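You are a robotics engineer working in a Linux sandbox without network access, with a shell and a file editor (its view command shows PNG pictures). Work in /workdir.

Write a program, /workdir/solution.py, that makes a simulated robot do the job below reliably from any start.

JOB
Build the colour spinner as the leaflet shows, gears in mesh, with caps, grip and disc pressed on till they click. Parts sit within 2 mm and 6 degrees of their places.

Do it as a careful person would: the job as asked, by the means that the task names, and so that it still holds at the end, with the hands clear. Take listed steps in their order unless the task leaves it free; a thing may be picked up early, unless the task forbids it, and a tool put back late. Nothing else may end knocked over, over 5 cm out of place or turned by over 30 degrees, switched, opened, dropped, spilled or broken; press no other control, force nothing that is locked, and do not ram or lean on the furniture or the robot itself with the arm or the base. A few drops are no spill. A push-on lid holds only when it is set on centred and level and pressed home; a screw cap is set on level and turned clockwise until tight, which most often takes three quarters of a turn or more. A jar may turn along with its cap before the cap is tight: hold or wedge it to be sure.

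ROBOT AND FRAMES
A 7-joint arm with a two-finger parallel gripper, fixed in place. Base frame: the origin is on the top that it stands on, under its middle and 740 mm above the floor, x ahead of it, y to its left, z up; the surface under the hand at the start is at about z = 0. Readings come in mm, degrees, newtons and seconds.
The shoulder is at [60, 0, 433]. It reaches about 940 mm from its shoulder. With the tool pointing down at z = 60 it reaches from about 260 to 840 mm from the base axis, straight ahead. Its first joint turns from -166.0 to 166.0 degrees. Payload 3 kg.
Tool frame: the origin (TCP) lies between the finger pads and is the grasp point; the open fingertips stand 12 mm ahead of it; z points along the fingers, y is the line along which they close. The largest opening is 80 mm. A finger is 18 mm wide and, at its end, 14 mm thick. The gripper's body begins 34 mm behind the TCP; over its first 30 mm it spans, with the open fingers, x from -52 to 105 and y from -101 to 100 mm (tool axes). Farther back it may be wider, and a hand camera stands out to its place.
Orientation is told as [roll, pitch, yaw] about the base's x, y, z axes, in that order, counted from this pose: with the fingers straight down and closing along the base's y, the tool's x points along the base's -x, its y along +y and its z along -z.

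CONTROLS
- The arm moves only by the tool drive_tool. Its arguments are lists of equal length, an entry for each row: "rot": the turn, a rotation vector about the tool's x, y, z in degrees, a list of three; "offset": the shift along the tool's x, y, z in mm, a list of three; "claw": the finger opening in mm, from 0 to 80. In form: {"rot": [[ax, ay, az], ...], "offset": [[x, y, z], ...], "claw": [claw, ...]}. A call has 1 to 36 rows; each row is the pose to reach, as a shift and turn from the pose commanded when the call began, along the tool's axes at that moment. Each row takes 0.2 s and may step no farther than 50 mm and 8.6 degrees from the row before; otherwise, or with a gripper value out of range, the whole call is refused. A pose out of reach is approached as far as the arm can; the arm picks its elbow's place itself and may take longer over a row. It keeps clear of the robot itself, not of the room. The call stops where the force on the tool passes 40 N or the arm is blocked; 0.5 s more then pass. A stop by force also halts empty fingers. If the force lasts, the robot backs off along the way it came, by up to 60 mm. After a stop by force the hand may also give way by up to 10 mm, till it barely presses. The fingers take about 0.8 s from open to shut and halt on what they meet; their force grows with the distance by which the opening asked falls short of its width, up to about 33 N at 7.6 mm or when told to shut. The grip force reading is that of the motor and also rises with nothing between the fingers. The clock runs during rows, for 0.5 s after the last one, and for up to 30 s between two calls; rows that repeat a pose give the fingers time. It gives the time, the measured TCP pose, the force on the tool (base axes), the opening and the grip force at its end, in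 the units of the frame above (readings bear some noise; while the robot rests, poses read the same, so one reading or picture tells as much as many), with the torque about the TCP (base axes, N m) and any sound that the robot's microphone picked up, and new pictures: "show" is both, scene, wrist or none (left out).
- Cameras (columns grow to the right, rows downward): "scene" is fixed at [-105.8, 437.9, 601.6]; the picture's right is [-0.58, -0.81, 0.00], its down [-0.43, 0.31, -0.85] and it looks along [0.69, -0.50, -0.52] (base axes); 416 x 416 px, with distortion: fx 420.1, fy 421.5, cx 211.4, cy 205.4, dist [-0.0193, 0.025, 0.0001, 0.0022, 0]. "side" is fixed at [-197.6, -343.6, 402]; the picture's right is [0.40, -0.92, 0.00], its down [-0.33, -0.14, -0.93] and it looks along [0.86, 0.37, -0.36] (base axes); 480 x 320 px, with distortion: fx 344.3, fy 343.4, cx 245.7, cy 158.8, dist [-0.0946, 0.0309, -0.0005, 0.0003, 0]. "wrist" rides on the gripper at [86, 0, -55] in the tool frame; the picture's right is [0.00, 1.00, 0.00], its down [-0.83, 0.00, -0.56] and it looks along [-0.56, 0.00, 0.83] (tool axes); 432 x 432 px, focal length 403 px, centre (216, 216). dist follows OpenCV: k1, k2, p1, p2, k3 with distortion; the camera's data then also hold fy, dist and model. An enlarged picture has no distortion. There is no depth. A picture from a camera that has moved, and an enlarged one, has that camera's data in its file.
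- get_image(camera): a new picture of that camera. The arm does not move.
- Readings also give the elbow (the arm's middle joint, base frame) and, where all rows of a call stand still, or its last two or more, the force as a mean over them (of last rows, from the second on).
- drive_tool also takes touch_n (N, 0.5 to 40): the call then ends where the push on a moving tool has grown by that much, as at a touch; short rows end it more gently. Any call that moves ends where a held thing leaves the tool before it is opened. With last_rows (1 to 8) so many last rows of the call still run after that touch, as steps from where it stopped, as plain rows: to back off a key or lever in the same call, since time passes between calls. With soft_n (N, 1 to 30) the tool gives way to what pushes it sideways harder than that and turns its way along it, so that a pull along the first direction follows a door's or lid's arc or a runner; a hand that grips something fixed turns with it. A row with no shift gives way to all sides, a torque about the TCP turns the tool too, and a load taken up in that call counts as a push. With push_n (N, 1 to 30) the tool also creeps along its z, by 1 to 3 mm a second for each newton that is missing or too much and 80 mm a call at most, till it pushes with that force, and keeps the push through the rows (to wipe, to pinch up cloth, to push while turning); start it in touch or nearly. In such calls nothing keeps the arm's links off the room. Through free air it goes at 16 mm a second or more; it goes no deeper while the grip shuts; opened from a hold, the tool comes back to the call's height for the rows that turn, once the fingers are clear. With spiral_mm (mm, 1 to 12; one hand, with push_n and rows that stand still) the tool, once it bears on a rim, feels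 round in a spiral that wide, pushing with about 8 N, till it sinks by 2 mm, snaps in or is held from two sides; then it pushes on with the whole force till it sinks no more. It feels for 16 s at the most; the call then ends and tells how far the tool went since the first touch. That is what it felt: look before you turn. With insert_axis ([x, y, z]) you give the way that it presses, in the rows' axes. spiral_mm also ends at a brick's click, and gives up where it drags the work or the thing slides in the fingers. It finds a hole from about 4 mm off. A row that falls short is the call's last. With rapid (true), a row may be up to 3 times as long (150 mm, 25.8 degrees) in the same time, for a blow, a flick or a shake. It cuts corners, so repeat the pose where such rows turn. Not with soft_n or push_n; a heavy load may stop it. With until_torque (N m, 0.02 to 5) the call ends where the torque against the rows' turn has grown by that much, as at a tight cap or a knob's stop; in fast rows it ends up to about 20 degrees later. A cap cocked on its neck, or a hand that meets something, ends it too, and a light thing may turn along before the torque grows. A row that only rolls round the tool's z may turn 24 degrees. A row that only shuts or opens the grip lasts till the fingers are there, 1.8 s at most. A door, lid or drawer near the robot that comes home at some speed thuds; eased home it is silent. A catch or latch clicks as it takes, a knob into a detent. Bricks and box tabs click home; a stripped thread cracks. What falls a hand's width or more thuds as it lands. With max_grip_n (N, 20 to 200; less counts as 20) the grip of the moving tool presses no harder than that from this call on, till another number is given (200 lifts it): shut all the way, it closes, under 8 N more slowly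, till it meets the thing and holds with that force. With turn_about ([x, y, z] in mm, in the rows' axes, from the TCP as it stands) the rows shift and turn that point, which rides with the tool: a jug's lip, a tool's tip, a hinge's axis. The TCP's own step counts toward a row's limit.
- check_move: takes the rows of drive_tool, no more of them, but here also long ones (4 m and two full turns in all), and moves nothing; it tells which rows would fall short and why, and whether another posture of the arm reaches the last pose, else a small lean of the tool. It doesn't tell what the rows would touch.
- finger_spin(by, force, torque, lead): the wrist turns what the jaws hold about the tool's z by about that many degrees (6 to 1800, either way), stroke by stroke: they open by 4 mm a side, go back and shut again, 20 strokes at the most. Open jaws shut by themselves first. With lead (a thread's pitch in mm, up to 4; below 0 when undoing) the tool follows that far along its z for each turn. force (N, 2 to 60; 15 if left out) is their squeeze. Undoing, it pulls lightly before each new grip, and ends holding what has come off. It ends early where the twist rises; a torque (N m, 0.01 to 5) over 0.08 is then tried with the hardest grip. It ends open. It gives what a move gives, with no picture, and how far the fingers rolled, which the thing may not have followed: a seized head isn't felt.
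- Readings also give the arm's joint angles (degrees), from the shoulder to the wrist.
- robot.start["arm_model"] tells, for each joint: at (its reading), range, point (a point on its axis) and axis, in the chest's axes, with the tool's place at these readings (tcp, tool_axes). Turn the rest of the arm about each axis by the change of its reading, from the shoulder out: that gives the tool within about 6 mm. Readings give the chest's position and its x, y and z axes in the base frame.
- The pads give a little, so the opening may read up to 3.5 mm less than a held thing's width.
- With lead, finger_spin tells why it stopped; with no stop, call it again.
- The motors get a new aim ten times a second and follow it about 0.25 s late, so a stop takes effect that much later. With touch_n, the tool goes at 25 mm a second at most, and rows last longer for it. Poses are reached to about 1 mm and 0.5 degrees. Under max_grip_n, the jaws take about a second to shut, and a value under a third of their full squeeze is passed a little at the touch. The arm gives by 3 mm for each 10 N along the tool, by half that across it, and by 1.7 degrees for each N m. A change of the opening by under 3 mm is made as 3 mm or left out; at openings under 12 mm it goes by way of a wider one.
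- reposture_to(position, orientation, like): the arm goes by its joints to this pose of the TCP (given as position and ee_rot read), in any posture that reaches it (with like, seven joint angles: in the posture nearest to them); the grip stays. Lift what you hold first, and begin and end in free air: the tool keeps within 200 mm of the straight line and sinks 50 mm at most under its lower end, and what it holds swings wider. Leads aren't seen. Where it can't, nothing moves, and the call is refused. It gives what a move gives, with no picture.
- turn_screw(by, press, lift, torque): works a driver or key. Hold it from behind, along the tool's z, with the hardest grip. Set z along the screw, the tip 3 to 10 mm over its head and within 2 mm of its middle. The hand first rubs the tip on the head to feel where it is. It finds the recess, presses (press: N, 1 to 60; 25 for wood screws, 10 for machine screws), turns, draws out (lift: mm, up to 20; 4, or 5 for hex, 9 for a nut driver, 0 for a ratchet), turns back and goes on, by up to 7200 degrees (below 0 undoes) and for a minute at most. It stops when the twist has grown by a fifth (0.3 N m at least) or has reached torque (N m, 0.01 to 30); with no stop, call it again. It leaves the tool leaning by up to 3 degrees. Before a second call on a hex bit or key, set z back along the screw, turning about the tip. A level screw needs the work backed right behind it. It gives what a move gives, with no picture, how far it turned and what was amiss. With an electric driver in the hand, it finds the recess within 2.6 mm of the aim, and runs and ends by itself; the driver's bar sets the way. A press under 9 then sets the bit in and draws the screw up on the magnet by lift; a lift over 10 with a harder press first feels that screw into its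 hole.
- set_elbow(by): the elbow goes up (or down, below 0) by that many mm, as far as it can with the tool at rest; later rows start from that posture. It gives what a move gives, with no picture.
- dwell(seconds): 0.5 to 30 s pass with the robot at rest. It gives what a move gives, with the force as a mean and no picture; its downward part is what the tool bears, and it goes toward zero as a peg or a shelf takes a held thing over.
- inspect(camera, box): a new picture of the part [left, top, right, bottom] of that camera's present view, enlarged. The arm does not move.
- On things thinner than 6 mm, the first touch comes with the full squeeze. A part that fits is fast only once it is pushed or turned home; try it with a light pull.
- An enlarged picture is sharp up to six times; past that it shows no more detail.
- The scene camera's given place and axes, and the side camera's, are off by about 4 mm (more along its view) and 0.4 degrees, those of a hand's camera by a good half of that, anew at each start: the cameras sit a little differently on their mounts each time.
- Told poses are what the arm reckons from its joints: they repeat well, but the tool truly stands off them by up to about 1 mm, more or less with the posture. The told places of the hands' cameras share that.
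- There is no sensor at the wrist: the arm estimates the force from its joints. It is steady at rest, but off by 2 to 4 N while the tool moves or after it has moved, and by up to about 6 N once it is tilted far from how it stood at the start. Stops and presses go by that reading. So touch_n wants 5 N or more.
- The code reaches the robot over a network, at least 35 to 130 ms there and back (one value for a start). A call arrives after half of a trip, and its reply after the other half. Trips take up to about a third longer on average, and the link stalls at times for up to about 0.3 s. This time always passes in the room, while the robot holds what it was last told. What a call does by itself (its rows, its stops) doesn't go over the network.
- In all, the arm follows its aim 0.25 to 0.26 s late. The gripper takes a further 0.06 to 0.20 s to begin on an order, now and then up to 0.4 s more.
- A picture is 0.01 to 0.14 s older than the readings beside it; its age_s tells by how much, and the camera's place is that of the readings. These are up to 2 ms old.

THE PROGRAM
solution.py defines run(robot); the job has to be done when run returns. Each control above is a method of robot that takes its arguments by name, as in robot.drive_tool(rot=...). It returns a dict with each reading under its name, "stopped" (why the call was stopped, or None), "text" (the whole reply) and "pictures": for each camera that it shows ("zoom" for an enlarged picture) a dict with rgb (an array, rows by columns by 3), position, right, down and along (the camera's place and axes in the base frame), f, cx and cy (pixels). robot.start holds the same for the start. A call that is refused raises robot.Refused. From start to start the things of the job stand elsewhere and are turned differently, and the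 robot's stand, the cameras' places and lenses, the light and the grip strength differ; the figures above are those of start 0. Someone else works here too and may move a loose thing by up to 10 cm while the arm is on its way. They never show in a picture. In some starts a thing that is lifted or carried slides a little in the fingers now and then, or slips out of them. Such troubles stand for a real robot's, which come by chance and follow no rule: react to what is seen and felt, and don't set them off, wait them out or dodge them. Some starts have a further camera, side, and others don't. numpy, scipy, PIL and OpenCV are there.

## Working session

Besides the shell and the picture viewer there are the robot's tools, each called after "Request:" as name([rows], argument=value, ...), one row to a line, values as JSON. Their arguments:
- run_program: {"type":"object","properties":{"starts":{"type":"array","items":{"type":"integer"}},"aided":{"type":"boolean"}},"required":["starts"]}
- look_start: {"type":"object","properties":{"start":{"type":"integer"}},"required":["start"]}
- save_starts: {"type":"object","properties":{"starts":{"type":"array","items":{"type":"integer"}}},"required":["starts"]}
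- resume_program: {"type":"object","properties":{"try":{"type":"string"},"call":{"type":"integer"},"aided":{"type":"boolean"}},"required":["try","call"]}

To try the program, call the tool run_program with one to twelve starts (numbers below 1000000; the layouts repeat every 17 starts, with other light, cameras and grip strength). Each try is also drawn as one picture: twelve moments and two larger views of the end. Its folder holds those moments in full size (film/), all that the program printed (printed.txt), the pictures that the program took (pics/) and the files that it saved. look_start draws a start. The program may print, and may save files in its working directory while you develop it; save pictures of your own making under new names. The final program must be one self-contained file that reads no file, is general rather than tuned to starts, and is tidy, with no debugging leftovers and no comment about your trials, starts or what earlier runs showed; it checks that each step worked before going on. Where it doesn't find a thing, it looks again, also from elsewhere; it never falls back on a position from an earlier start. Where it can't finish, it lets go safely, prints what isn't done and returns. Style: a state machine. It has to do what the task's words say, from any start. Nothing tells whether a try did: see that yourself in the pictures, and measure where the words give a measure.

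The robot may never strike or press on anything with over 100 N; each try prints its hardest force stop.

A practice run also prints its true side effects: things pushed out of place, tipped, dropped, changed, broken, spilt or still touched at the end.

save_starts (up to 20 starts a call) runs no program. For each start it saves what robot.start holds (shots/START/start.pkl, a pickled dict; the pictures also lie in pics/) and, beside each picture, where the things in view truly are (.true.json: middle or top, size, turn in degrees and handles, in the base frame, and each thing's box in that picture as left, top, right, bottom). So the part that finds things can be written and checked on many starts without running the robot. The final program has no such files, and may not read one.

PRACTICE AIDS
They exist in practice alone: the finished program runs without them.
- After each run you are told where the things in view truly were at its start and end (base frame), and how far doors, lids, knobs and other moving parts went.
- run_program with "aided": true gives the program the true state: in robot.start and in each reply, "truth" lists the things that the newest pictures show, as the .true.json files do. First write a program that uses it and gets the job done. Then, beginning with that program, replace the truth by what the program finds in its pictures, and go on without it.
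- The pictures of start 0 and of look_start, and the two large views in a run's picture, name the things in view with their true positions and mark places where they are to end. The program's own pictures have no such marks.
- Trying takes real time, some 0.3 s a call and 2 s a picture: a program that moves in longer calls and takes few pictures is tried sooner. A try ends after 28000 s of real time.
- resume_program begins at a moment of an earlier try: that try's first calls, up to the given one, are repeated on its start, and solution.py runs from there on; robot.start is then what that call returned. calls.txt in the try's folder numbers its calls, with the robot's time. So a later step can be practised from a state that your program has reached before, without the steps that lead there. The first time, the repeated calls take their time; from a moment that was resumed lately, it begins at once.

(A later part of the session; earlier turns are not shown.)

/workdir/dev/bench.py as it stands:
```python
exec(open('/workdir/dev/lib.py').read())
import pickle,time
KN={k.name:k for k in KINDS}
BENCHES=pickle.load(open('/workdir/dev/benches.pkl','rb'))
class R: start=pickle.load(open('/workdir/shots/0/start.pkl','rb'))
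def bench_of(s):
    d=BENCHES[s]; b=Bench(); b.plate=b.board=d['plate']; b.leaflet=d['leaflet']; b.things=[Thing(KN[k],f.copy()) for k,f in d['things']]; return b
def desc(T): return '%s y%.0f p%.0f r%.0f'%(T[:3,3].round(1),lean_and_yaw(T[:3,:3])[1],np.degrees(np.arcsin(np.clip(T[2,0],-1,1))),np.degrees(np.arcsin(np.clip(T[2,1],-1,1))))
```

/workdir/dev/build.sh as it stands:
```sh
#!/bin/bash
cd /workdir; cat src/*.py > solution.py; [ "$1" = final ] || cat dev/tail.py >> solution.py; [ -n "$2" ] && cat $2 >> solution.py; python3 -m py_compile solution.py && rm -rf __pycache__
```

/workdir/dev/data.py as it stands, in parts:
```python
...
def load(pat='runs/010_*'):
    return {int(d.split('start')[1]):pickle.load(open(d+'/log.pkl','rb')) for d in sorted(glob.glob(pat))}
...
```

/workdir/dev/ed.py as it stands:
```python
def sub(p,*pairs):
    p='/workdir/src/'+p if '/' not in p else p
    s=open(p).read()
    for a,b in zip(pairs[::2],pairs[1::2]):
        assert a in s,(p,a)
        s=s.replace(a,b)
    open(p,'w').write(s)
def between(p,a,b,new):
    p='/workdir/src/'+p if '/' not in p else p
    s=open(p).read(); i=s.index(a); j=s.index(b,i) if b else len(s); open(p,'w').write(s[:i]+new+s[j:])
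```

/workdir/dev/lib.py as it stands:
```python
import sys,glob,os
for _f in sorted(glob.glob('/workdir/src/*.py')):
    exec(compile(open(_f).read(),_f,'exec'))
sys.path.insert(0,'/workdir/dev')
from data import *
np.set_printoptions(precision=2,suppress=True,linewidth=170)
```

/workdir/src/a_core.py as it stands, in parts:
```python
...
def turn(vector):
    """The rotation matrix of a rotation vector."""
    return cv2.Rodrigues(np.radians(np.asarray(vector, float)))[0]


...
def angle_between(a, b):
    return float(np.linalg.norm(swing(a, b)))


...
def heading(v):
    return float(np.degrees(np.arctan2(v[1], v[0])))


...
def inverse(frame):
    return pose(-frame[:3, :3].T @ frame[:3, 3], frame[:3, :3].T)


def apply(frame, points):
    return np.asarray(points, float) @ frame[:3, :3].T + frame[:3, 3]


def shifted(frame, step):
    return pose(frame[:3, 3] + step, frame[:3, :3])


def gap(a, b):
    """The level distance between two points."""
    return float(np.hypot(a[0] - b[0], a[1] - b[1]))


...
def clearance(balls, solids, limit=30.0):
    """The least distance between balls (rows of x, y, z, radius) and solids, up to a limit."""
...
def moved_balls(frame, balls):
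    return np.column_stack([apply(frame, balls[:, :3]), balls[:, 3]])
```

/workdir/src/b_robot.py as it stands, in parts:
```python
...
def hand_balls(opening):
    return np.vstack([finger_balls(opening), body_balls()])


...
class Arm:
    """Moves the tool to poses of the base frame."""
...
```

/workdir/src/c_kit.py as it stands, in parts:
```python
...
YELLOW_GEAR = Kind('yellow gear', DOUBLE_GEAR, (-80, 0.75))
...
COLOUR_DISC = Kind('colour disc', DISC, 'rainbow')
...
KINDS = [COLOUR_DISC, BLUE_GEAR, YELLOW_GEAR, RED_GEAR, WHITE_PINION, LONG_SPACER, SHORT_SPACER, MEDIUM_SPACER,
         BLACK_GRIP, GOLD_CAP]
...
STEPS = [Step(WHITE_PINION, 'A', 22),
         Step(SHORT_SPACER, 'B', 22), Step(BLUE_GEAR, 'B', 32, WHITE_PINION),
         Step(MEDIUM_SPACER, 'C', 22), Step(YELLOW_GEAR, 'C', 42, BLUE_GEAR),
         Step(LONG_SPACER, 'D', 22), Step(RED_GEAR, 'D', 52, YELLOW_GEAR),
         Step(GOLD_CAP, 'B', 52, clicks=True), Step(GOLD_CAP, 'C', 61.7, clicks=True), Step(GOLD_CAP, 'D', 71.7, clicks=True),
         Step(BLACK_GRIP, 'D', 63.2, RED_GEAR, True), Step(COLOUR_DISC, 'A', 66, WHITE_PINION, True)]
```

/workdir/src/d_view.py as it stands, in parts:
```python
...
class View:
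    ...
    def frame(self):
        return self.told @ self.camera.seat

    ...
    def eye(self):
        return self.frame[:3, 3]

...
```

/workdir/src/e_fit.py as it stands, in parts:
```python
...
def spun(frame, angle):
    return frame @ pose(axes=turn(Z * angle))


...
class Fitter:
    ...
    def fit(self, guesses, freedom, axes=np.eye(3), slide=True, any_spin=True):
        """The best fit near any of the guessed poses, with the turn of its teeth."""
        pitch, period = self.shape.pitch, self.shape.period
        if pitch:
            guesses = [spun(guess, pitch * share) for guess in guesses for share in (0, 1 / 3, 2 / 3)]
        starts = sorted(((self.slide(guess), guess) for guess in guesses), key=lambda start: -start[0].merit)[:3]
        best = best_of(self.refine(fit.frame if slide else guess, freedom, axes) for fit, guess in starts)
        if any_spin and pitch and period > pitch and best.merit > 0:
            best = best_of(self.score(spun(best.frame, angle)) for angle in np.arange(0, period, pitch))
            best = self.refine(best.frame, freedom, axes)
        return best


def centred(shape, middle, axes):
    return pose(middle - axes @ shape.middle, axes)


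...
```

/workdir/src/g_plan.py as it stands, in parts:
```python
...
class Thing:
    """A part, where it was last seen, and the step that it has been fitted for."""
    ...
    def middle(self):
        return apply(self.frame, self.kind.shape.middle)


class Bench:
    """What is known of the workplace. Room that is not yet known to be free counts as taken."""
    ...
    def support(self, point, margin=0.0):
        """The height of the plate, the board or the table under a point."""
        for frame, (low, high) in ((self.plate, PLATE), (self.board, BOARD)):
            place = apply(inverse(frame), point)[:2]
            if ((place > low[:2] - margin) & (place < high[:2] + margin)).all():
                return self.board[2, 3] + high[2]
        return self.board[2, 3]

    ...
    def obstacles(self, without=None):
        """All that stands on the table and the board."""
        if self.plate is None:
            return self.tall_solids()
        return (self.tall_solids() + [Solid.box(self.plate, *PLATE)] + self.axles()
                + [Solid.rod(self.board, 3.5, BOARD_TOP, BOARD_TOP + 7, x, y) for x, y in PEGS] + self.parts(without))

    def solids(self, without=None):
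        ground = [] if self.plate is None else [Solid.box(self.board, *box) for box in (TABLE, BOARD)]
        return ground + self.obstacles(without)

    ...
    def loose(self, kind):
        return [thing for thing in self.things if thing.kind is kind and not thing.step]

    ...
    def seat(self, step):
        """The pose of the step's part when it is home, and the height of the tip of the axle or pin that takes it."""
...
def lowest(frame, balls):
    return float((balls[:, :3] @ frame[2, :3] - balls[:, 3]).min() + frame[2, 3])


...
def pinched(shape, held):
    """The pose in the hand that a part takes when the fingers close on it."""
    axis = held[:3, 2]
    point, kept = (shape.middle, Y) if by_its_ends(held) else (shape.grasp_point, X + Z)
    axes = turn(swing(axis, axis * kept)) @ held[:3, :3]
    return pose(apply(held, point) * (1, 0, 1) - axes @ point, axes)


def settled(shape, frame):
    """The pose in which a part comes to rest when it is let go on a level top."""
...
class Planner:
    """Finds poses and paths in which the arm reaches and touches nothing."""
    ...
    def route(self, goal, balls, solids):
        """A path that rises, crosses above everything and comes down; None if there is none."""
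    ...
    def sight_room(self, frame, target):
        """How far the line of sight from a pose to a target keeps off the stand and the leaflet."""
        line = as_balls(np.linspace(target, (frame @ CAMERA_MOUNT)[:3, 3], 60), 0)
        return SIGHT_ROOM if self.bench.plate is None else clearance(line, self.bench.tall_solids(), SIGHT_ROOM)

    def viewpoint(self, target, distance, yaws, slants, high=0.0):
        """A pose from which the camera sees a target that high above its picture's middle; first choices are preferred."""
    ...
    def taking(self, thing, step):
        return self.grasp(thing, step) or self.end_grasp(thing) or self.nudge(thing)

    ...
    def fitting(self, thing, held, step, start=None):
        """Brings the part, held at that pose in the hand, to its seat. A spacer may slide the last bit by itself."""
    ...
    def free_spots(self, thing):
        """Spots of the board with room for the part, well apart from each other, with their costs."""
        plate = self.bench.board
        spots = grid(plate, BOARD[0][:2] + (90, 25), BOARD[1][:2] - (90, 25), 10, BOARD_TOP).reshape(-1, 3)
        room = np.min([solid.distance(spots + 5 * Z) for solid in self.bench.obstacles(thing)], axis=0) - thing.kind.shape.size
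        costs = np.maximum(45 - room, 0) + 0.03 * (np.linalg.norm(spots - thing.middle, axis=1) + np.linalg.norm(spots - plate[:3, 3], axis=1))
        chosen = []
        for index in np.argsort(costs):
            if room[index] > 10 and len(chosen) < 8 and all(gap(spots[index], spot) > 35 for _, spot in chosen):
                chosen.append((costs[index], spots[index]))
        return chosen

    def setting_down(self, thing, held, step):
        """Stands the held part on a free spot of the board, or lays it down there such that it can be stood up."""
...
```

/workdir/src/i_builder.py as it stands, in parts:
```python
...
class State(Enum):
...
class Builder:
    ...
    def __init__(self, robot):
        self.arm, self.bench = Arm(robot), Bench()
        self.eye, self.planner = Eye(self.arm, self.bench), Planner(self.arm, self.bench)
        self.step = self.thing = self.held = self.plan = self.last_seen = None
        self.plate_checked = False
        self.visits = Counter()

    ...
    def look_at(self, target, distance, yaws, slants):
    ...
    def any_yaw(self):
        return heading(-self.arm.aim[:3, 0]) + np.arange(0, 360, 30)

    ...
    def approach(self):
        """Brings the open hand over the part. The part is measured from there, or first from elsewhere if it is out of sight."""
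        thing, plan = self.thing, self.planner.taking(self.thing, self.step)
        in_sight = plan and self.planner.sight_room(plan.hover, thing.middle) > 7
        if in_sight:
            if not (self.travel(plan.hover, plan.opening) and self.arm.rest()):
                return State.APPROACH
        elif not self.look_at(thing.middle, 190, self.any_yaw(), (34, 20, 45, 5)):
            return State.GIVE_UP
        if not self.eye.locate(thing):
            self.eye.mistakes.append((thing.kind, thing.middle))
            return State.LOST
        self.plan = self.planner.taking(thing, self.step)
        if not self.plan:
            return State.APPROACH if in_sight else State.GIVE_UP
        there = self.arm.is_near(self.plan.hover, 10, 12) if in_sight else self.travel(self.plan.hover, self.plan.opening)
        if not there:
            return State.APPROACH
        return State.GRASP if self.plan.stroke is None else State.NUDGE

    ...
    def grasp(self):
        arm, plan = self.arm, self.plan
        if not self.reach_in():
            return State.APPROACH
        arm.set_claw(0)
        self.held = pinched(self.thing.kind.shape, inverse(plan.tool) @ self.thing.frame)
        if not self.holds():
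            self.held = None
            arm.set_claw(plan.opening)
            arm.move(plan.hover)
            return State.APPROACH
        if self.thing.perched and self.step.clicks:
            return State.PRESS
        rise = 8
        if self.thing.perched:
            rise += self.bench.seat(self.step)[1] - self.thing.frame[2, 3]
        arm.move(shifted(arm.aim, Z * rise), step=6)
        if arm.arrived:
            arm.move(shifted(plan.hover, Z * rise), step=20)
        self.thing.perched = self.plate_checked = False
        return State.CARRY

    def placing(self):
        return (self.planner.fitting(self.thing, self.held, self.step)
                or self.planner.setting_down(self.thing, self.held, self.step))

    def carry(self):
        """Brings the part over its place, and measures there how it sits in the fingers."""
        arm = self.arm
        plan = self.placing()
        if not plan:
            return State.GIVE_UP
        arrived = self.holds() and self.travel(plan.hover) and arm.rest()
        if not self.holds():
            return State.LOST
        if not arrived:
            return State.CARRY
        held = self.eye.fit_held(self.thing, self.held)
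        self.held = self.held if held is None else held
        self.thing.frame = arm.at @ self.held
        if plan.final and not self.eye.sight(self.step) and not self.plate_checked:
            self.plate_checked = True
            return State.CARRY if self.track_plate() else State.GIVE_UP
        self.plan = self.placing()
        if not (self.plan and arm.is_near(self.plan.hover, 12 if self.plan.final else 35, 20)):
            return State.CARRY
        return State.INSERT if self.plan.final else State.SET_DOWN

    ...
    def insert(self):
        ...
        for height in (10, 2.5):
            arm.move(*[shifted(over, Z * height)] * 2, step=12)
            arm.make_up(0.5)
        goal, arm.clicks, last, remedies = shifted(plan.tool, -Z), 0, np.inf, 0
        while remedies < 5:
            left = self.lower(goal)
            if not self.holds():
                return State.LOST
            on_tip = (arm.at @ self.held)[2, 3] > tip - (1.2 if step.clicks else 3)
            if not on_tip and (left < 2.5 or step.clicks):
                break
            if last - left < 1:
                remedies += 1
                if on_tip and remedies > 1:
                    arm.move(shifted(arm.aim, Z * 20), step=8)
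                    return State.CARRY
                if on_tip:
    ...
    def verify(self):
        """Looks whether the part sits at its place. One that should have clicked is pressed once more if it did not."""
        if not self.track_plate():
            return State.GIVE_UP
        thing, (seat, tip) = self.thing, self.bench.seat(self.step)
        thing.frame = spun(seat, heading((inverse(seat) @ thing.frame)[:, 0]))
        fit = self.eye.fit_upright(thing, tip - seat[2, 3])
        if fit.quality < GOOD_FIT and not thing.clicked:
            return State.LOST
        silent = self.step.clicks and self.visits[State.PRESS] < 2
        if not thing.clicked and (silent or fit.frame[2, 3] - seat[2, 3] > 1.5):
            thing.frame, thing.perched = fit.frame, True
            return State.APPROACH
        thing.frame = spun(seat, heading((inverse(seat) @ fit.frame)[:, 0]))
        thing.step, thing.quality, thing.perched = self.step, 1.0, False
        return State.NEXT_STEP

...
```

View /workdir/pics/g.png

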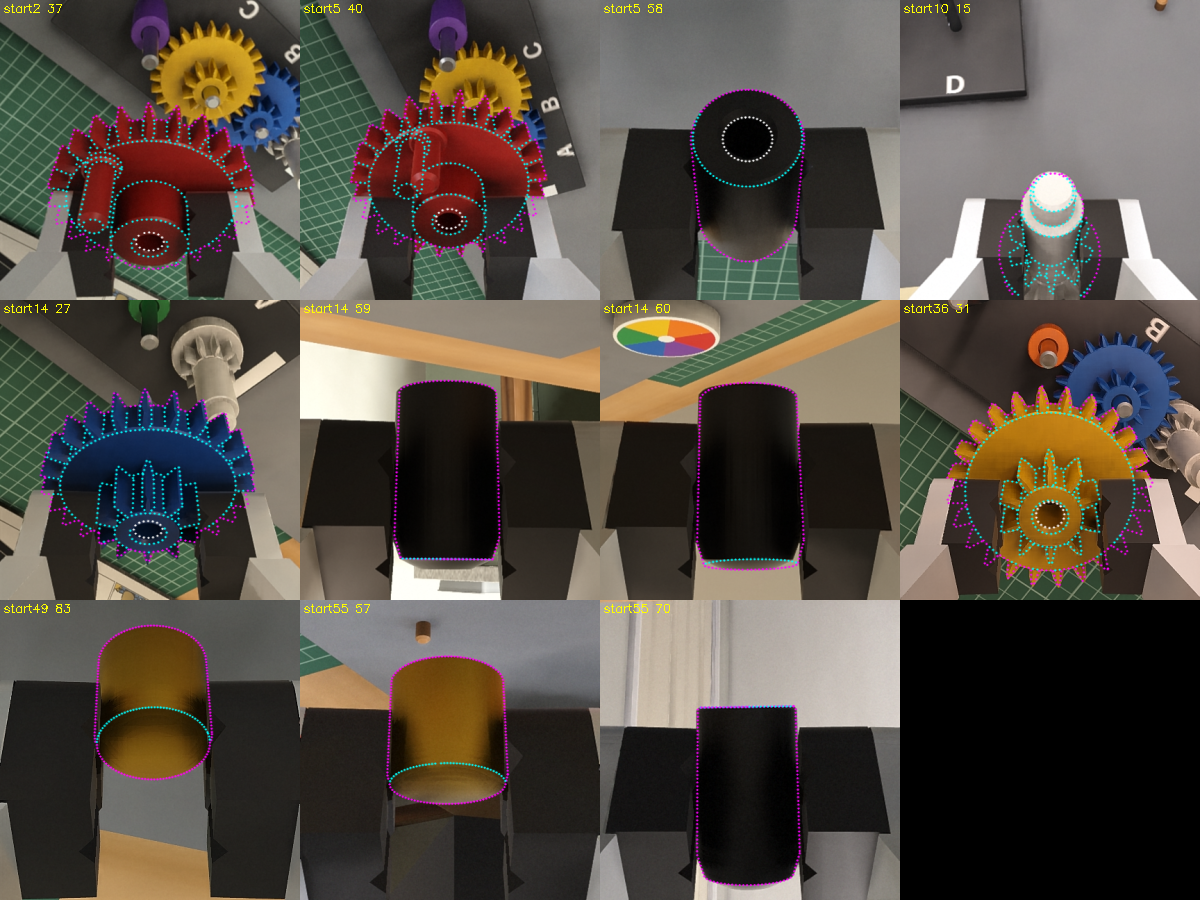

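```bash
cd /workdir && python3 - <<'EOF'
exec(open('dev/ed.py').read())
sub('e_fit.py',"for share in (0, 1 / 3, 2 / 3)]","for share in (0, 1 / 3, -1 / 3)]")
sub('i_builder.py',
"self.plate_checked = False\n        self.visits","self.plate_checked = self.slid = False\n        self.visits",
"self.thing.perched = self.plate_checked = False","self.thing.perched = self.plate_checked = self.slid = False",
'''    def placing(self):
        return (self.planner.fitting(self.thing, self.held, self.step)
                or self.planner.setting_down(self.thing, self.held, self.step))
''','''    def placing(self):
        """A part that has slid in the fingers is not pressed on, but put down and taken anew."""
        task = self.thing, self.held, self.step
        return (not (self.slid and self.step.clicks) and self.planner.fitting(*task)) or self.planner.setting_down(*task)
''',
'''        self.held = self.held if held is None else held
''','''        if held is not None:
            self.slid |= np.linalg.norm(apply(held - self.held, self.thing.kind.shape.grasp_point)) > 3.5
            self.held = held
''',
"tip - (1.2 if step.clicks else 3)","tip - (2.2 if step.clicks else 3)",
'''        elif not self.look_at(thing.middle, 190, self.any_yaw(), (34, 20, 45, 5)):
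            return State.GIVE_UP
''','''        elif not any(self.look_at(thing.middle, distance, self.any_yaw(), (34, 20, 45, 5, 55, 65)) for distance in (190, 260, 340)):
            return State.GIVE_UP
''',
'''        silent = self.step.clicks and self.visits[State.PRESS] < 2
        if not thing.clicked and (silent or fit.frame[2, 3] - seat[2, 3] > 1.5):
''','''        spin = heading((inverse(seat) @ fit.frame)[:, 0])
        silent = self.step.clicks and self.visits[State.PRESS] < 2
        astray = thing.kind.shape.cranked and abs(spin) > 5 and self.visits[State.INSERT] < 3
        if not thing.clicked and (silent or astray or fit.frame[2, 3] - seat[2, 3] > 1.5):
''',
"thing.frame = spun(seat, heading((inverse(seat) @ fit.frame)[:, 0]))\n        thing.step","thing.frame = spun(seat, spin)\n        thing.step")
sub('g_plan.py','''        costs = np.maximum(45 - room, 0) + 0.03 * (np.linalg.norm(spots - thing.middle, axis=1) + np.linalg.norm(spots - plate[:3, 3], axis=1))
''','''        to_thing, to_plate, to_arm = (np.linalg.norm((spots - point)[:, :2], axis=1)
                                      for point in (thing.middle, plate[:3, 3], self.arm.kinematics.shoulder))
        costs = np.maximum(45 - room, 0) + 0.03 * (to_thing + to_plate) + 0.2 * np.maximum(340 - to_arm, 0)
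''')
EOF
cat > dev/t_rand.py <<'EOF'
exec(open('/workdir/dev/bench.py').read())
LAY=pickle.load(open('/workdir/dev/layouts.pkl','rb'))
def real_bench(s):
    P,Lf,th=LAY[s]; b=Bench(); b.plate=b.board=P; b.leaflet=Lf; b.things=[Thing(KN[k],f.copy()) for k,f in th]; return b
def rand_bench(seed):
    if seed<17: return real_bench(seed)
    rg=np.random.default_rng(seed); b=Bench(); P=b.plate=b.board=LAY[rg.integers(17)][0]
    s=rg.integers(17); b.leaflet=P@inverse(LAY[s][0])@LAY[s][1]
    for kind in KINDS:
        for n in range(kind.count):
            for _ in range(500):
                P0,_l,th=LAY[rg.integers(17)]; c=[f for k,f in th if k==kind.name]; c.sort(key=lambda f:(inverse(P0)@f)[0,3]); F=inverse(P0)@c[n]; sh=kind.shape
                m=apply(F,sh.middle); fixed=kind in (COLOUR_DISC,YELLOW_GEAR)
                if not fixed: m[:2]+=rg.uniform(-25,25,2)
                lying=F[2,2]<.5 or (sh.lies and rg.random()<.06)
                w=apply(P,m); lv=b.support(w)
                if lv>P[2,3]+15 or (b.support(w,sh.radius*.8)!=b.support(w,-sh.radius*.8)) or m[1]<-182: continue
                ax=turn(Z*rg.uniform(0,360))@(turn(Y*sh.lies[0]) if lying else np.eye(3))
                fr=centred(sh,np.r_[w[:2],lv+(sh.lies[1] if lying else sh.height/2)],ax)
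                if not fixed and clearance(moved_balls(shifted(fr,Z),sh.balls),b.obstacles())<(4 if rg.random()<.3 else 12): continue
                if not fixed and any(gap(w,apply(P,q))<sh.size+32 for q in ((-110,-97,0),(260,10,0))): continue
                b.things.append(Thing(kind,fr)); break
            else: raise Exception(kind.name)
    return b
def sim(s):
    b=rand_bench(s); arm=Arm(R); pl=Planner(arm,b); out=[]; T0=time.process_time(); notes=[]
    for st in STEPS:
        th=min(b.loose(st.kind),key=lambda t:gap(t.middle,b.plate[:3,3])); p=None; tag=''; m0=apply(inverse(b.plate),th.middle).round(); w0=th.middle.round()
        for n in range(10):
            g=pl.taking(th,st)
            if g is None: tag+='?'; break
            if pl.sight_room(g.hover,th.middle)<=7:
                tag+='v' if any(pl.viewpoint(th.middle,d,np.arange(0,360,30),(34,20,45,5,55,65)) for d in (190,260,340)) else 'V'
            if pl.route(g.hover,hand_balls(round(g.opening)),b.solids()) is None: tag+='r'; pl.failed.append(g.hover); continue
            arm.aim=g.hover
            if g.stroke is not None: th.frame=shifted(th.frame,g.stroke*.95); th.frame=shifted(th.frame,Z*(b.support(th.middle)-lowest(th.frame,th.kind.shape.balls))); tag+='N'; continue
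            held=pinched(th.kind.shape,inverse(g.tool)@th.frame)
            p=pl.fitting(th,held,st) or pl.setting_down(th,held,st)
            if not p: tag+='P'; break
            if pl.route(p.hover,hand_balls(20),b.solids(th)) is None: tag+='R'
            arm.aim=p.hover; F=p.tool@held
            if p.final: th.frame=F; tag+='.'; break
            th.frame=settled(th.kind.shape,F); tag+='D'
        bad=not tag.endswith('.') or any(c in tag for c in 'VrR')
        if bad: notes.append('%s board%s base%s tilt%.0f'%(th.kind.name,m0[:2],w0[:2],angle_between(th.frame[:3,2],Z)))
        th.frame=spun(b.seat(st)[0],heading((inverse(b.plate)@th.frame)[:,0]) if not th.kind.shape.cranked else 0); th.step=st; out.append(tag); pl.failed.clear()
    return '%s %s %s %.0fs %s'%('BAD' if notes else 'ok ',s,' '.join(out),time.process_time()-T0,'; '.join(notes))
if __name__=='__main__':
    from multiprocessing import Pool
    a=sys.argv[1:]; seeds=range(*map(int,a[0].split('-'))) if '-' in a[0] else list(map(int,a))
    for l in Pool(2).imap(sim,seeds): print(l,flush=True)
EOF
OMP_NUM_THREADS=1 timeout 570 python3 dev/t_rand.py 16 4 2 17 18 19 20 21 22 23 24 25 26 27 28 29 30 31 32 33 34 35 36
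```

```text
ok  16 . . . . . . . . . vD. DD. . 35s 
ok  4 . . . . . . . . . NND. DD. . 35s 
ok  2 . . . . . . . . v. . DD. . 26s 
ok  17 . . . . . . . . . . DD. . 36s 
ok  18 . . . . . . . . D. N. D. . 32s 
BAD 19 ? . . . . . . . . . D. . 23s tall pinion board[-127.  145.] base[ 622. -256.] tilt102
BAD 20 D. . . . . . . . . . NNNNNNNNNN . 245s crank grip board[-122.   70.] base[ 345. -528.] tilt90
ok  21 . . . . . . . . . D. D. . 22s 
ok  22 . . . . . . . . D. . NDD. . 46s 
ok  23 D. . . . . . . . . D. DD. . 31s 
ok  24 . . . . . . . . . . DD. . 24s 
ok  25 . . . . . . . . D. . DD. . 24s 
ok  26 . . . . . . . . . N. DD. . 32s 
ok  27 . . . . . . . . . . DD. . 21s 
ok  28 D. . . . . . . . . . DD. . 19s 
ok  29 . . . . . . . . . vD. DD. . 25s 
ok  30 . . . . . . . . . . DD. . 19s 
ok  31 . D. . . . . . . . vNvND. D. . 49s 
ok  32 . . . . . . . . . . DD. . 17s 
ok  33 . . . . . . . . . DD. D. . 23s 
ok  34 DD. . . . . . . . . D. DD. . 22s 
ok  35 . . . . . . . . . . DD. . 19s 
ok  36 . . . . . . . . . D. DD. . 22s 
```

```bash
cd /workdir && dev/build.sh && (OMP_NUM_THREADS=1 nice timeout 1500 python3 dev/t_rand.py 37-120 > /tmp/rand1.txt 2>&1 &)
```

```text
(no output)
```

Request:
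run_program(starts=[84,72,68,71,73,74,76])

```text
start 84: the program ran to its end; ended at 658 s after 508 calls; force stops 0; side effects: none; picture: runs/019_start84/film.png
truly, at the start (base frame, mm): gear plate middle [392.0, 308.0, 46.0], turned -135.0 degrees; tall pinion middle [286.0, 365.0, 38.0], turned 141.0 degrees; short spacer middle [454.0, 532.0, 17.0], turned -118.0 degrees; medium spacer middle [319.0, 122.0, 10.0], turned -69.0 degrees; long spacer middle [499.0, 442.0, 27.0], turned 131.0 degrees; double gear middle [547.0, 515.0, 22.0], turned 50.0 degrees; double gear middle [216.0, 117.0, 22.0], turned -135.0 degrees; crank gear middle [291.0, 62.0, 13.0], turned 55.0 degrees; axle cap middle [433.0, 584.0, 7.0], turned 58.0 degrees; axle cap middle [447.0, 186.0, 7.0], turned 86.0 degrees; axle cap middle [65.0, 225.0, 7.0], turned -129.0 degrees; crank grip middle [532.0, 340.0, 8.0], turned 35.0 degrees; colour disc middle [401.0, 455.0, 18.0], turned -135.0 degrees; gear project board middle [364.0, 336.0, 10.0], turned -135.0 degrees; colour spinner leaflet middle [543.0, 52.0, 133.0], turned -139.0 degrees
truly, at the end (base frame, mm): gear plate middle [394.0, 306.0, 46.0], turned -135.0 degrees; tall pinion middle [431.0, 342.0, 48.0], turned 147.0 degrees; short spacer middle [406.0, 318.0, 27.0], turned -120.0 degrees; medium spacer middle [381.0, 294.0, 32.0], turned 21.0 degrees; long spacer middle [357.0, 269.0, 37.0], turned -167.0 degrees; double gear middle [406.0, 318.0, 42.0], turned 60.0 degrees; double gear middle [382.0, 293.0, 52.0], turned -109.0 degrees; crank gear middle [357.0, 269.0, 65.0], turned -130.0 degrees; axle cap middle [381.0, 294.0, 68.0], turned 76.0 degrees; axle cap middle [406.0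, 318.0, 58.0], turned 105.0 degrees; axle cap middle [357.0, 269.0, 78.0], turned -159.0 degrees; crank grip middle [345.0, 256.0, 75.0], turned 85.0 degrees; colour disc middle [431.0, 342.0, 72.0], turned -135.0 degrees; gear project board middle [364.0, 336.0, 10.0], turned -135.0 degrees; colour spinner leaflet middle [543.0, 52.0, 133.0], turned -139.0 degrees
The colour spinner is built.

start 72: the program ran to its end; ended at 733 s after 532 calls; force stops 0; side effects: none; picture: runs/019_start72/film.png
truly, at the start (base frame, mm): gear plate middle [390.0, 308.0, 46.0], turned -135.0 degrees; tall pinion middle [307.0, 368.0, 38.0], turned 89.0 degrees; short spacer middle [479.0, 442.0, 17.0], turned 138.0 degrees; medium spacer middle [217.0, 193.0, 22.0], turned -38.0 degrees; long spacer middle [458.0, 549.0, 27.0], turned -92.0 degrees; double gear middle [542.0, 497.0, 22.0], turned -107.0 degrees; double gear middle [212.0, 118.0, 22.0], turned -135.0 degrees; crank gear middle [287.0, 144.0, 25.0], turned 36.0 degrees; axle cap middle [492.0, 567.0, 19.0], turned 69.0 degrees; axle cap middle [513.0, 401.0, 19.0], turned 50.0 degrees; axle cap middle [101.0, 231.0, 7.0], turned -135.0 degrees; crank grip middle [544.0, 309.0, 8.0], turned 162.0 degrees; colour disc middle [399.0, 455.0, 18.0], turned -135.0 degrees; gear project board middle [362.0, 336.0, 10.0], turned -135.0 degrees
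truly, at the end (base frame, mm): gear plate middle [390.0, 307.0, 46.0], turned -135.0 degrees; tall pinion middle [427.0, 343.0, 48.0], turned 90.0 degrees; short spacer middle [402.0, 319.0, 27.0], turned -175.0 degrees; medium spacer middle [378.0, 295.0, 32.0], turned 3.0 degrees; long spacer middle [353.0, 271.0, 37.0], turned -21.0 degrees; double gear middle [402.0, 320.0, 42.0], turned -82.0 degrees; double gear middle [378.0, 295.0, 52.0], turned -110.0 degrees; crank gear middle [353.0, 271.0, 65.0], turned -134.0 degrees; axle cap middle [378.0, 295.0, 68.0], turned 69.0 degrees; axle cap middle [402.0, 319.0, 58.0], turned 44.0 degrees; axle cap middle [353.0, 271.0, 78.0], turned -151.0 degrees; crank grip middle [341.0, 258.0, 75.0], turned 87.0 degrees; colour disc middle [427.0, 343.0, 72.0], turned -135.0 degrees; gear project board middle [362.0, 336.0, 10.0], turned -135.0 degrees; colour spinner leaflet middle [599.0, 108.0, 133.0], turned -138.0 degrees
The colour spinner is built.

start 68: the program ran to its end; ended at 427 s after 318 calls; force stops 0; side effects: none; picture: runs/019_start68/film.png
truly, at the start (base frame, mm): gear plate middle [495.0, -60.0, 46.0], turned -180.0 degrees; tall pinion middle [465.0, -159.0, 26.0], turned 90.0 degrees; short spacer middle [780.0, 120.0, 5.0], turned 114.0 degrees; medium spacer middle [286.0, 20.0, 22.0], turned -90.0 degrees; long spacer middle [654.0, -10.0, 27.0], turned -87.0 degrees; double gear middle [787.0, -46.0, 22.0], turned 115.0 degrees; double gear middle [235.0, -70.0, 22.0], turned -180.0 degrees; crank gear middle [335.0, -70.0, 25.0], turned -180.0 degrees; axle cap middle [673.0, 107.0, 7.0], turned 12.0 degrees; axle cap middle [489.0, 65.0, 19.0],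 turned -26.0 degrees; axle cap middle [215.0, -129.0, 7.0], turned -85.0 degrees; crank grip middle [439.0, 59.0, 20.0], turned -178.0 degrees; colour disc middle [605.0, 38.0, 18.0], turned -180.0 degrees; colour spinner leaflet middle [411.0, -306.0, 133.0], turned 176.0 degrees; gear project board middle [495.0, -20.0, 10.0], turned -180.0 degrees
truly, at the end (base frame, mm): gear plate middle [495.0, -60.0, 46.0], turned 180.0 degrees; tall pinion middle [546.0, -60.0, 48.0], turned 96.0 degrees; short spacer middle [512.0, -60.0, 27.0], turned 180.0 degrees; medium spacer middle [477.0, -60.0, 32.0], turned -23.0 degrees; long spacer middle [443.0, -59.0, 37.0], turned -14.0 degrees; double gear middle [512.0, -60.0, 42.0], turned 110.0 degrees; double gear middle [477.0, -59.0, 52.0], turned 179.0 degrees; crank gear middle [443.0, -60.0, 65.0], turned 180.0 degrees; axle cap middle [477.0, -59.0, 68.0], turned 29.0 degrees; axle cap middle [512.0, -60.0, 58.0], turned -3.0 degrees; axle cap middle [215.0, -129.0, 7.0], turned -85.0 degrees; crank grip middle [438.0, 58.0, 20.0], turned -143.0 degrees; colour disc middle [605.0, 38.0, 18.0], turned -180.0 degrees; colour spinner leaflet middle [411.0, -306.0, 133.0], turned 176.0 degrees; gear project board middle [495.0, -20.0, 10.0], turned -180.0 degrees; orange t-shirt middle [49.0, -338.0, 32.0], its own corners (two of the hem, then the upper outer ends) [[45.0, -259.0, 1.0], [53.0, -331.0, 1.0], [-49.0, -387.0, 1.0], [126.0, -283.0, 1.0]], the middle of its top edge [27.0, -422.0, 5.0], 20% lying open
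Not done: axle cap on axle D; crank grip on the crank gear; colour disc on the tall pinion

start 71: the program ran to its end; ended at 657 s after 636 calls; force stops 0; side effects: gear knob is still touched; picture: runs/019_start71/film.png
truly, at the start (base frame, mm): gear plate middle [343.0, -357.0, 46.0], turned 135.0 degrees; tall pinion middle [409.0, -265.0, 38.0], turned 50.0 degrees; short spacer middle [607.0, -439.0, 17.0], turned -96.0 degrees; medium spacer middle [194.0, -227.0, 22.0], turned 90.0 degrees; long spacer middle [509.0, -472.0, 27.0], turned 61.0 degrees; double gear middle [545.0, -561.0, 22.0], turned -173.0 degrees; double gear middle [152.0, -180.0, 22.0], turned 135.0 degrees; crank gear middle [106.0, -252.0, 13.0], turned 109.0 degrees; axle cap middle [660.0, -436.0, 7.0], turned -21.0 degrees; axle cap middle [186.0, -365.0, 7.0], turned -43.0 degrees; axle cap middle [262.0, -24.0, 7.0], turned 170.0 degrees; crank grip middle [259.0, -289.0, 20.0], turned -99.0 degrees; colour disc middle [490.0, -366.0, 18.0], turned 135.0 degrees; gear project board middle [371.0, -329.0, 10.0], turned 135.0 degrees; colour spinner leaflet middle [216.0, -604.0, 133.0], turned 135.0 degrees
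truly, at the end (base frame, mm): gear plate middle [343.0, -357.0, 46.0], turned 135.0 degrees; tall pinion middle [380.0, -393.0, 48.0], turned 50.0 degrees; short spacer middle [355.0, -369.0, 27.0], turned -30.0 degrees; medium spacer middle [330.0, -344.0, 32.0], turned 149.0 degrees; long spacer middle [306.0, -320.0, 37.0], turned 109.0 degrees; double gear middle [355.0, -369.0, 42.0], turned -175.0 degrees; double gear middle [330.0, -345.0, 52.0], turned 131.0 degrees; crank gear middle [306.0, -320.0, 65.0], turned 135.0 degrees; axle cap middle [306.0, -320.0, 78.0], turned -7.0 degrees; axle cap middle [355.0, -369.0, 58.0], turned -19.0 degrees; axle cap middle [331.0, -345.0, 68.0], turned 169.0 degrees; crank grip middle [360.0, -207.0, 326.0], turned -167.0 degrees; colour disc middle [490.0, -366.0, 18.0], turned 135.0 degrees; gear project board middle [371.0, -329.0, 10.0], turned 135.0 degrees
Not done: crank grip on the crank gear; colour disc on the tall pinion

start 73: the program ran to its end; ended at 588 s after 484 calls; force stops 0; side effects: none; picture: runs/019_start73/film.png
truly, at the start (base frame, mm): gear plate middle [495.0, -60.0, 46.0], turned -180.0 degrees; tall pinion middle [646.0, -142.0, 26.0], turned 55.0 degrees; short spacer middle [740.0, 115.0, 5.0], turned -105.0 degrees; medium spacer middle [270.0, 0.0, 22.0], turned -52.0 degrees; long spacer middle [695.0, 105.0, 15.0], turned 75.0 degrees; double gear middle [729.0, -10.0, 22.0], turned 157.0 degrees; double gear middle [235.0, -70.0, 22.0], turned -180.0 degrees; crank gear middle [326.0, -113.0, 25.0], turned 130.0 degrees; axle cap middle [660.0, 41.0, 19.0], turned -165.0 degrees; axle cap middle [553.0, 55.0, 19.0], turned 30.0 degrees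; axle cap middle [212.0, 65.0, 19.0], turned 92.0 degrees; crank grip middle [385.0, -9.0, 20.0], turned 95.0 degrees; colour disc middle [605.0, 38.0, 18.0], turned -180.0 degrees; gear project board middle [495.0, -20.0, 10.0], turned -180.0 degrees; colour spinner leaflet middle [531.0, -337.0, 133.0], turned -172.0 degrees
truly, at the end (base frame, mm): gear plate middle [493.0, -61.0, 46.0], turned 179.0 degrees; tall pinion middle [544.0, -61.0, 48.0], turned 55.0 degrees; short spacer middle [510.0, -61.0, 27.0], turned -69.0 degrees; medium spacer middle [476.0, -61.0, 32.0], turned -10.0 degrees; long spacer middle [441.0, -60.0, 37.0], turned 146.0 degrees; double gear middle [510.0, -61.0, 42.0], turned 172.0 degrees; double gear middle [476.0, -60.0, 52.0], turned -178.0 degrees; crank gear middle [441.0, -60.0, 65.0], turned -180.0 degrees; axle cap middle [475.0, -61.0, 68.0], turned -166.0 degrees; axle cap middle [510.0, -61.0, 58.0], turned 41.0 degrees; axle cap middle [441.0, -60.0, 78.0], turned 91.0 degrees; crank grip middle [423.0, -60.0, 75.0], turned -17.0 degrees; colour disc middle [544.0, -61.0, 72.0], turned -170.0 degrees; gear project board middle [495.0, -20.0, 10.0], turned -180.0 degrees; colour spinner leaflet middle [531.0, -337.0, 133.0], turned -172.0 degrees
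The colour spinner is built.

start 74: the program ran to its end; ended at 520 s after 424 calls; force stops 0; side effects: none; picture: runs/019_start74/film.png
truly, at the start (base frame, mm): gear plate middle [495.0, -60.0, 46.0], turned -180.0 degrees; tall pinion middle [631.0, -100.0, 38.0], turned 59.0 degrees; short spacer middle [712.0, 118.0, 5.0], turned -158.0 degrees; medium spacer middle [308.0, -17.0, 22.0], turned -64.0 degrees; long spacer middle [668.0, 74.0, 27.0], turned 113.0 degrees; double gear middle [782.0, -45.0, 22.0], turned 138.0 degrees; double gear middle [235.0, -70.0, 22.0], turned -180.0 degrees; crank gear middle [288.0, -162.0, 13.0], turned 41.0 degrees; axle cap middle [657.0, 111.0, 7.0], turned -106.0 degrees; axle cap middle [380.0, 6.0, 19.0], turned 6.0 degrees; axle cap middle [249.0, 2.0, 19.0], turned 46.0 degrees; crank grip middle [466.0, 58.0, 20.0], turned -82.0 degrees; colour disc middle [605.0, 38.0, 18.0], turned -180.0 degrees; gear project board middle [495.0, -20.0, 10.0], turned -180.0 degrees
truly, at the end (base frame, mm): gear plate middle [495.0, -62.0, 46.0], turned 179.0 degrees; tall pinion middle [546.0, -63.0, 48.0], turned 61.0 degrees; medium spacer middle [478.0, -61.0, 32.0], turned 7.0 degrees; long spacer middle [443.0, -61.0, 37.0], turned 171.0 degrees; double gear middle [512.0, -62.0, 42.0], turned 169.0 degrees; double gear middle [478.0, -62.0, 52.0], turned -174.0 degrees; crank gear middle [443.0, -61.0, 65.0], turned 174.0 degrees; axle cap middle [477.0, -61.0, 68.0], turned -89.0 degrees; axle cap middle [512.0, -62.0, 58.0], turned 29.0 degrees; axle cap middle [443.0, -61.0, 78.0], turned 69.0 degrees; crank grip middle [425.0, -59.0, 75.0], turned -168.0 degrees; colour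 disc middle [546.0, -63.0, 72.0], turned -179.0 degrees; gear project board middle [495.0, -20.0, 10.0], turned -180.0 degrees; colour spinner leaflet middle [598.0, -343.0, 133.0], turned -178.0 degrees
The colour spinner is built.

start 76: the program ran to its end; ended at 587 s after 473 calls; force stops 1, the hardest at 40 N; side effects: none; picture: runs/019_start76/film.png
truly, at the start (base frame, mm): gear plate middle [495.0, -60.0, 46.0], turned -180.0 degrees; tall pinion middle [624.0, -62.0, 38.0], turned 74.0 degrees; short spacer middle [770.0, 113.0, 5.0], turned -19.0 degrees; medium spacer middle [305.0, 7.0, 22.0], turned 81.0 degrees; long spacer middle [679.0, 108.0, 15.0], turned 14.0 degrees; double gear middle [728.0, -36.0, 22.0], turned -105.0 degrees; double gear middle [235.0, -70.0, 22.0], turned -180.0 degrees; crank gear middle [301.0, -157.0, 13.0], turned 162.0 degrees; axle cap middle [774.0, 54.0, 19.0], turned 104.0 degrees; axle cap middle [444.0, 37.0, 19.0], turned -30.0 degrees; axle cap middle [229.0, -136.0, 7.0], turned 106.0 degrees; crank grip middle [633.0, -150.0, 8.0], turned -31.0 degrees; colour disc middle [605.0, 38.0, 18.0], turned -180.0 degrees; gear project board middle [495.0, -20.0, 10.0], turned -180.0 degrees; colour spinner leaflet middle [506.0, -351.0, 133.0], turned 169.0 degrees
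truly, at the end (base frame, mm): gear plate middle [492.0, -61.0, 46.0], turned 179.0 degrees; tall pinion middle [544.0, -62.0, 48.0], turned 75.0 degrees; short spacer middle [509.0, -62.0, 27.0], turned 46.0 degrees; medium spacer middle [475.0, -61.0, 32.0], turned 146.0 degrees; long spacer middle [441.0, -61.0, 37.0], turned 73.0 degrees; double gear middle [509.0, -62.0, 42.0], turned -76.0 degrees; double gear middle [475.0, -61.0, 52.0], turned -179.0 degrees; crank gear middle [440.0, -61.0, 65.0], turned 180.0 degrees; axle cap middle [440.0, -61.0, 78.0], turned 139.0 degrees; axle cap middle [509.0, -62.0, 58.0], turned 0.0 degrees; axle cap middle [475.0, -61.0, 68.0], turned 135.0 degrees; crank grip middle [422.0, -61.0, 75.0], turned 42.0 degrees; colour disc middle [544.0, -62.0, 72.0], turned -179.0 degrees; gear project board middle [495.0, -20.0, 10.0], turned -180.0 degrees; colour spinner leaflet middle [506.0, -351.0, 133.0], turned 169.0 degrees
The colour spinner is built.
```

```bash
cd /workdir; python3 dev/an.py 19 -q; tail -8 runs/019_start68/log.txt | cut -c1-200; echo; awk '/crank grip on the crank gear/{f=1} f' runs/019_start71/log.txt | grep -v "set_e\|plate moved" | head -60 | cut -c1-220; cat /tmp/rand1.txt | grep -c ok; grep BAD /tmp/rand1.txt
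```

```text
019_start73 #484 t588 cpu95 ku_aLS_.......::agcD:agccDagccD:agcLS_:F
019_start84 #508 t658 cpu100 kuS_.......::agcD:agcDagcD::F
019_start68 #318 t427 cpu108 fku_.......::a!F
019_start71 #636 t657 cpu108 ku_.....agcLS_..:agaLS_::agcDagcc
019_start72 #532 t733 cpu134 fkuS_.......::aNaNaNaNaaNagcD:agcDagcD::F
019_start76 #473 t587 cpu92 ku_..agcLS_.....:::agcLS_agcDagcD::F
019_start74 #424 t520 cpu76 fku_...agcciv_...:::agcD::F
   plan nudge None 10.2s
   v55 loose axle cap q0.78 [278.8  71.3  -0. ] tilt0.2 spin-179.5  0.7s
   plan grasp None 5.5s
   plan end_grasp None 0.0s
   plan nudge None 10.6s
> GIVE_UP #316 t408 cpu107 
> FINISH #316 t408 cpu107 
> END #318 t427 cpu108 

> APPROACH #372 t451 cpu86 crank grip on the crank gear
   plan grasp [ 257.4 -287.3   27.3] y121 p5 r0 c214 2.0s
   v64 loose crank grip q0.76 [95.9 16.1 19.5] tilt90.1 spin-14.2  0.5s
   plan grasp [ 255.9 -288.    27.3] y121 p5 r-0 c205 1.3s
> GRASP #378 t464 cpu90 
   #380 drive {'touch_n': 8} t470 [255.8, -287.2, 27.3] F [1.5, -1.4, 2.5] op 28.8 
> CARRY #383 t473 cpu90 
   plan fitting None 0.0s
   plan setting_down [ 381.7 -244.9   27. ] y91 p5 r0 c209 0.3s
   v65 held crank grip q0.78 moved [0.3 0.1 0.4] turned [-0.1  1.5  0.7]  0.3s
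   plan fitting None 0.0s
   plan setting_down [ 381.8 -244.7   27.4] y91 p4 r0 c204 0.1s
> SET_DOWN #387 t477 cpu91 
   #389 drive {'touch_n': 6} t480 [382.4, -244.5, 27.6] F [0.3, -1.8, 0.8] op 14.0 stopped in row 5: touch
> APPROACH #392 t484 cpu91 crank grip on the crank gear
   plan grasp [ 381.9 -244.4   29.5] y90 p55 r-0 c100 0.5s
   v66 loose crank grip q0.82 [ 41.7 -97.2  19.5] tilt90.0 spin-44.1  0.4s
   plan grasp [ 381.7 -242.7   27.7] y91 p55 r0 c94 0.4s
> GRASP #396 t488 cpu92 
   #398 drive {'touch_n': 8} t492 [381.7, -242.0, 27.9] F [2.4, -3.3, 2.0] op 29.2 
> CARRY #401 t496 cpu92 
   plan fitting None 0.0s
   plan setting_down [ 348. -223.   30.] y31 p-32 r-0 c19 0.4s
   v67 held crank grip q0.86 moved [-0.8  0.3 -0. ] turned [-0.4  0.3  0.3]  0.3s
   plan fitting None 0.0s
   plan setting_down [ 508.6 -486.2   28.7] y31 p-35 r-0 c16 0.3s
> CARRY #405 t503 cpu94 
   plan fitting None 0.0s
   plan setting_down [ 508.6 -486.2   28.7] y31 p-35 r-0 c16 0.3s
   CHECK 407 would fall short: row 6, 7, 8, 9, 10, 11, 12 (row 6: joint 5, 6 at its end (1 is at the shoulder); short by 12.0 mm and 1.0 degrees; another posture of the arm reaches the last pose)
   #409 drive {} t509 [348.5, -222.0, 280.6] F [1.0, -2.8, -1.3] op 14.0 out of reach, approached as far as the arm can: row 3 (row 3: joint 5, 6 at its end (1 is at the shoulder); short by 17.0 mm and 0.0 degrees)
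   REFUSED 410 reposture_to it found no way there; nothing moved
   plan fitting None 0.0s
   plan setting_down [ 508.6 -486.2   28.7] y31 p-35 r-0 c16 0.3s
   CHECK 413 would fall short: row 3, 4, 5, 6, 7, 8, 9, 10 (row 3: joint 5, 6 at its end (1 is at the shoulder); short by 21.0 mm and 1.0 degrees; another posture of the arm reaches the last pose)
   #415 drive {} t513 [348.5, -221.8, 283.9] F [-1.1, -3.8, -1.6] op 14.0 out of reach, approached as far as the arm can: row 1 (row 1: joint 5, 6 at its end (1 is at the shoulder); short by 21.0 mm and 0.0 degrees)
   REFUSED 416 reposture_to it found no way there; nothing moved
   plan fitting None 0.0s
   plan setting_down [ 508.6 -486.2   28.7] y31 p-35 r-0 c16 0.3s
   CHECK 419 would fall short: row 3, 4, 5, 6, 7, 8, 9, 10 (row 3: joint 5, 6 at its end (1 is at the shoulder); short by 11.0 mm and 1.0 degrees; another posture of the arm reaches the last pose)
   #421 drive {} t517 [349.1, -220.6, 287.1] F [0.8, -5.0, -0.2] op 14.0 out of reach, approached as far as the arm can: row 1 (row 1: joint 5, 6 at its end (1 is at the shoulder); short by 20.0 mm and 0.0 degrees)
   REFUSED 422 reposture_to it found no way there; nothing moved
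   plan fitting None 0.0s
   plan setting_down [ 508.6 -486.2   28.7] y31 p-35 r-0 c16 0.3s
   CHECK 425 would fall short: row 3, 4, 5, 6, 7, 8, 9, 10 (row 3: joint 5, 6 at its end (1 is at the shoulder); short by 11.0 mm and 1.0 degrees; another posture of the arm reaches the last pose)
   #427 drive {} t521 [348.9, -220.5, 289.8] F [1.3, -3.6, -1.1] op 14.0 out of reach, approached as far as the arm can: row 1 (row 1: joint 5, 6 at its end (1 is at the shoulder); short by 18.0 mm and 0.0 degrees)
   REFUSED 428 reposture_to it found no way there; nothing moved
   plan fitting None 0.0s
   plan setting_down [ 508.6 -486.1   28.7] y31 p-35 r-0 c16 0.3s
   CHECK 431 would fall short: row 4, 5, 6, 7, 8, 9, 10 (row 4: joint 5, 6 at its end (1 is at the shoulder); short by 42.0 mm and 1.0 degrees; another posture of the arm reaches the last pose)
   #433 drive {} t525 [349.5, -219.0, 293.7] F [-0.2, -4.1, -1.1] op 14.0 out of reach, approached as far as the arm can: row 1 (row 1: joint 5, 6 at its end (1 is at the shoulder); short by 36.0 mm and 0.0 degrees)
   REFUSED 434 reposture_to it found no way there; nothing moved
   plan fitting None 0.0s
   plan setting_down [ 508.6 -486.2   28.7] y31 p-35 r-0 c16 0.3s
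   CHECK 437 would fall short: row 4, 5, 6, 7, 8, 9, 10, 11 (row 4: joint 5, 6 at its end (1 is at the shoulder); short by 25.0 mm and 1.0 degrees; another posture of the arm reaches the last pose)
   #439 drive {} t528 [349.8, -217.8, 297.3] F [0.0, -3.9, -2.3] op 14.0 out of reach, approached as far as the arm can: row 1 (row 1: joint 5, 6 at its end (1 is at the shoulder); short by 33.0 mm and 0.0 degrees)
   REFUSED 440 reposture_to it found no way there; nothing moved
   plan fitting None 0.0s
   plan setting_down [ 508.6 -486.2   28.7] y31 p-35 r-0 c16 0.3s
   CHECK 443 would fall short: row 4, 5, 6, 7, 8, 9, 10, 11 (row 4: joint 5, 6 at its end (1 is at the shoulder); short by 25.0 mm and 1.0 degrees; another posture of the arm reaches the last pose)
55
BAD 38 . . . . . . . DD. vD. . NNNNNNNNNN . 295s crank grip board[-106.   69.] base[513. 334.] tilt90
BAD 40 . . . . . . . . . ? DD. . 22s axle cap board[ 313. -151.] base[ 65. 194.] tilt0
BAD 52 . . . . . . . . ? . DD. . 33s axle cap board[287. -99.] base[120. 174.] tilt0
BAD 53 . . . . . . NN? . . . D. . 70s crank gear board[195.  98.] base[ 301. -158.] tilt0
BAD 65 D. . . . . . . . . ? DD. . 45s axle cap board[300. -82.] base[123. 153.] tilt0
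BAD 66 D. ? . . . . D. . . ? D. . 77s short spacer board[-226. -147.] base[449. 572.] tilt0; axle cap board[ 284. -115.] base[111. 188.] tilt0
BAD 92 . . . . . . . . . ? D. . 25s axle cap board[ 257. -147.] base[142. 194.] tilt0
```

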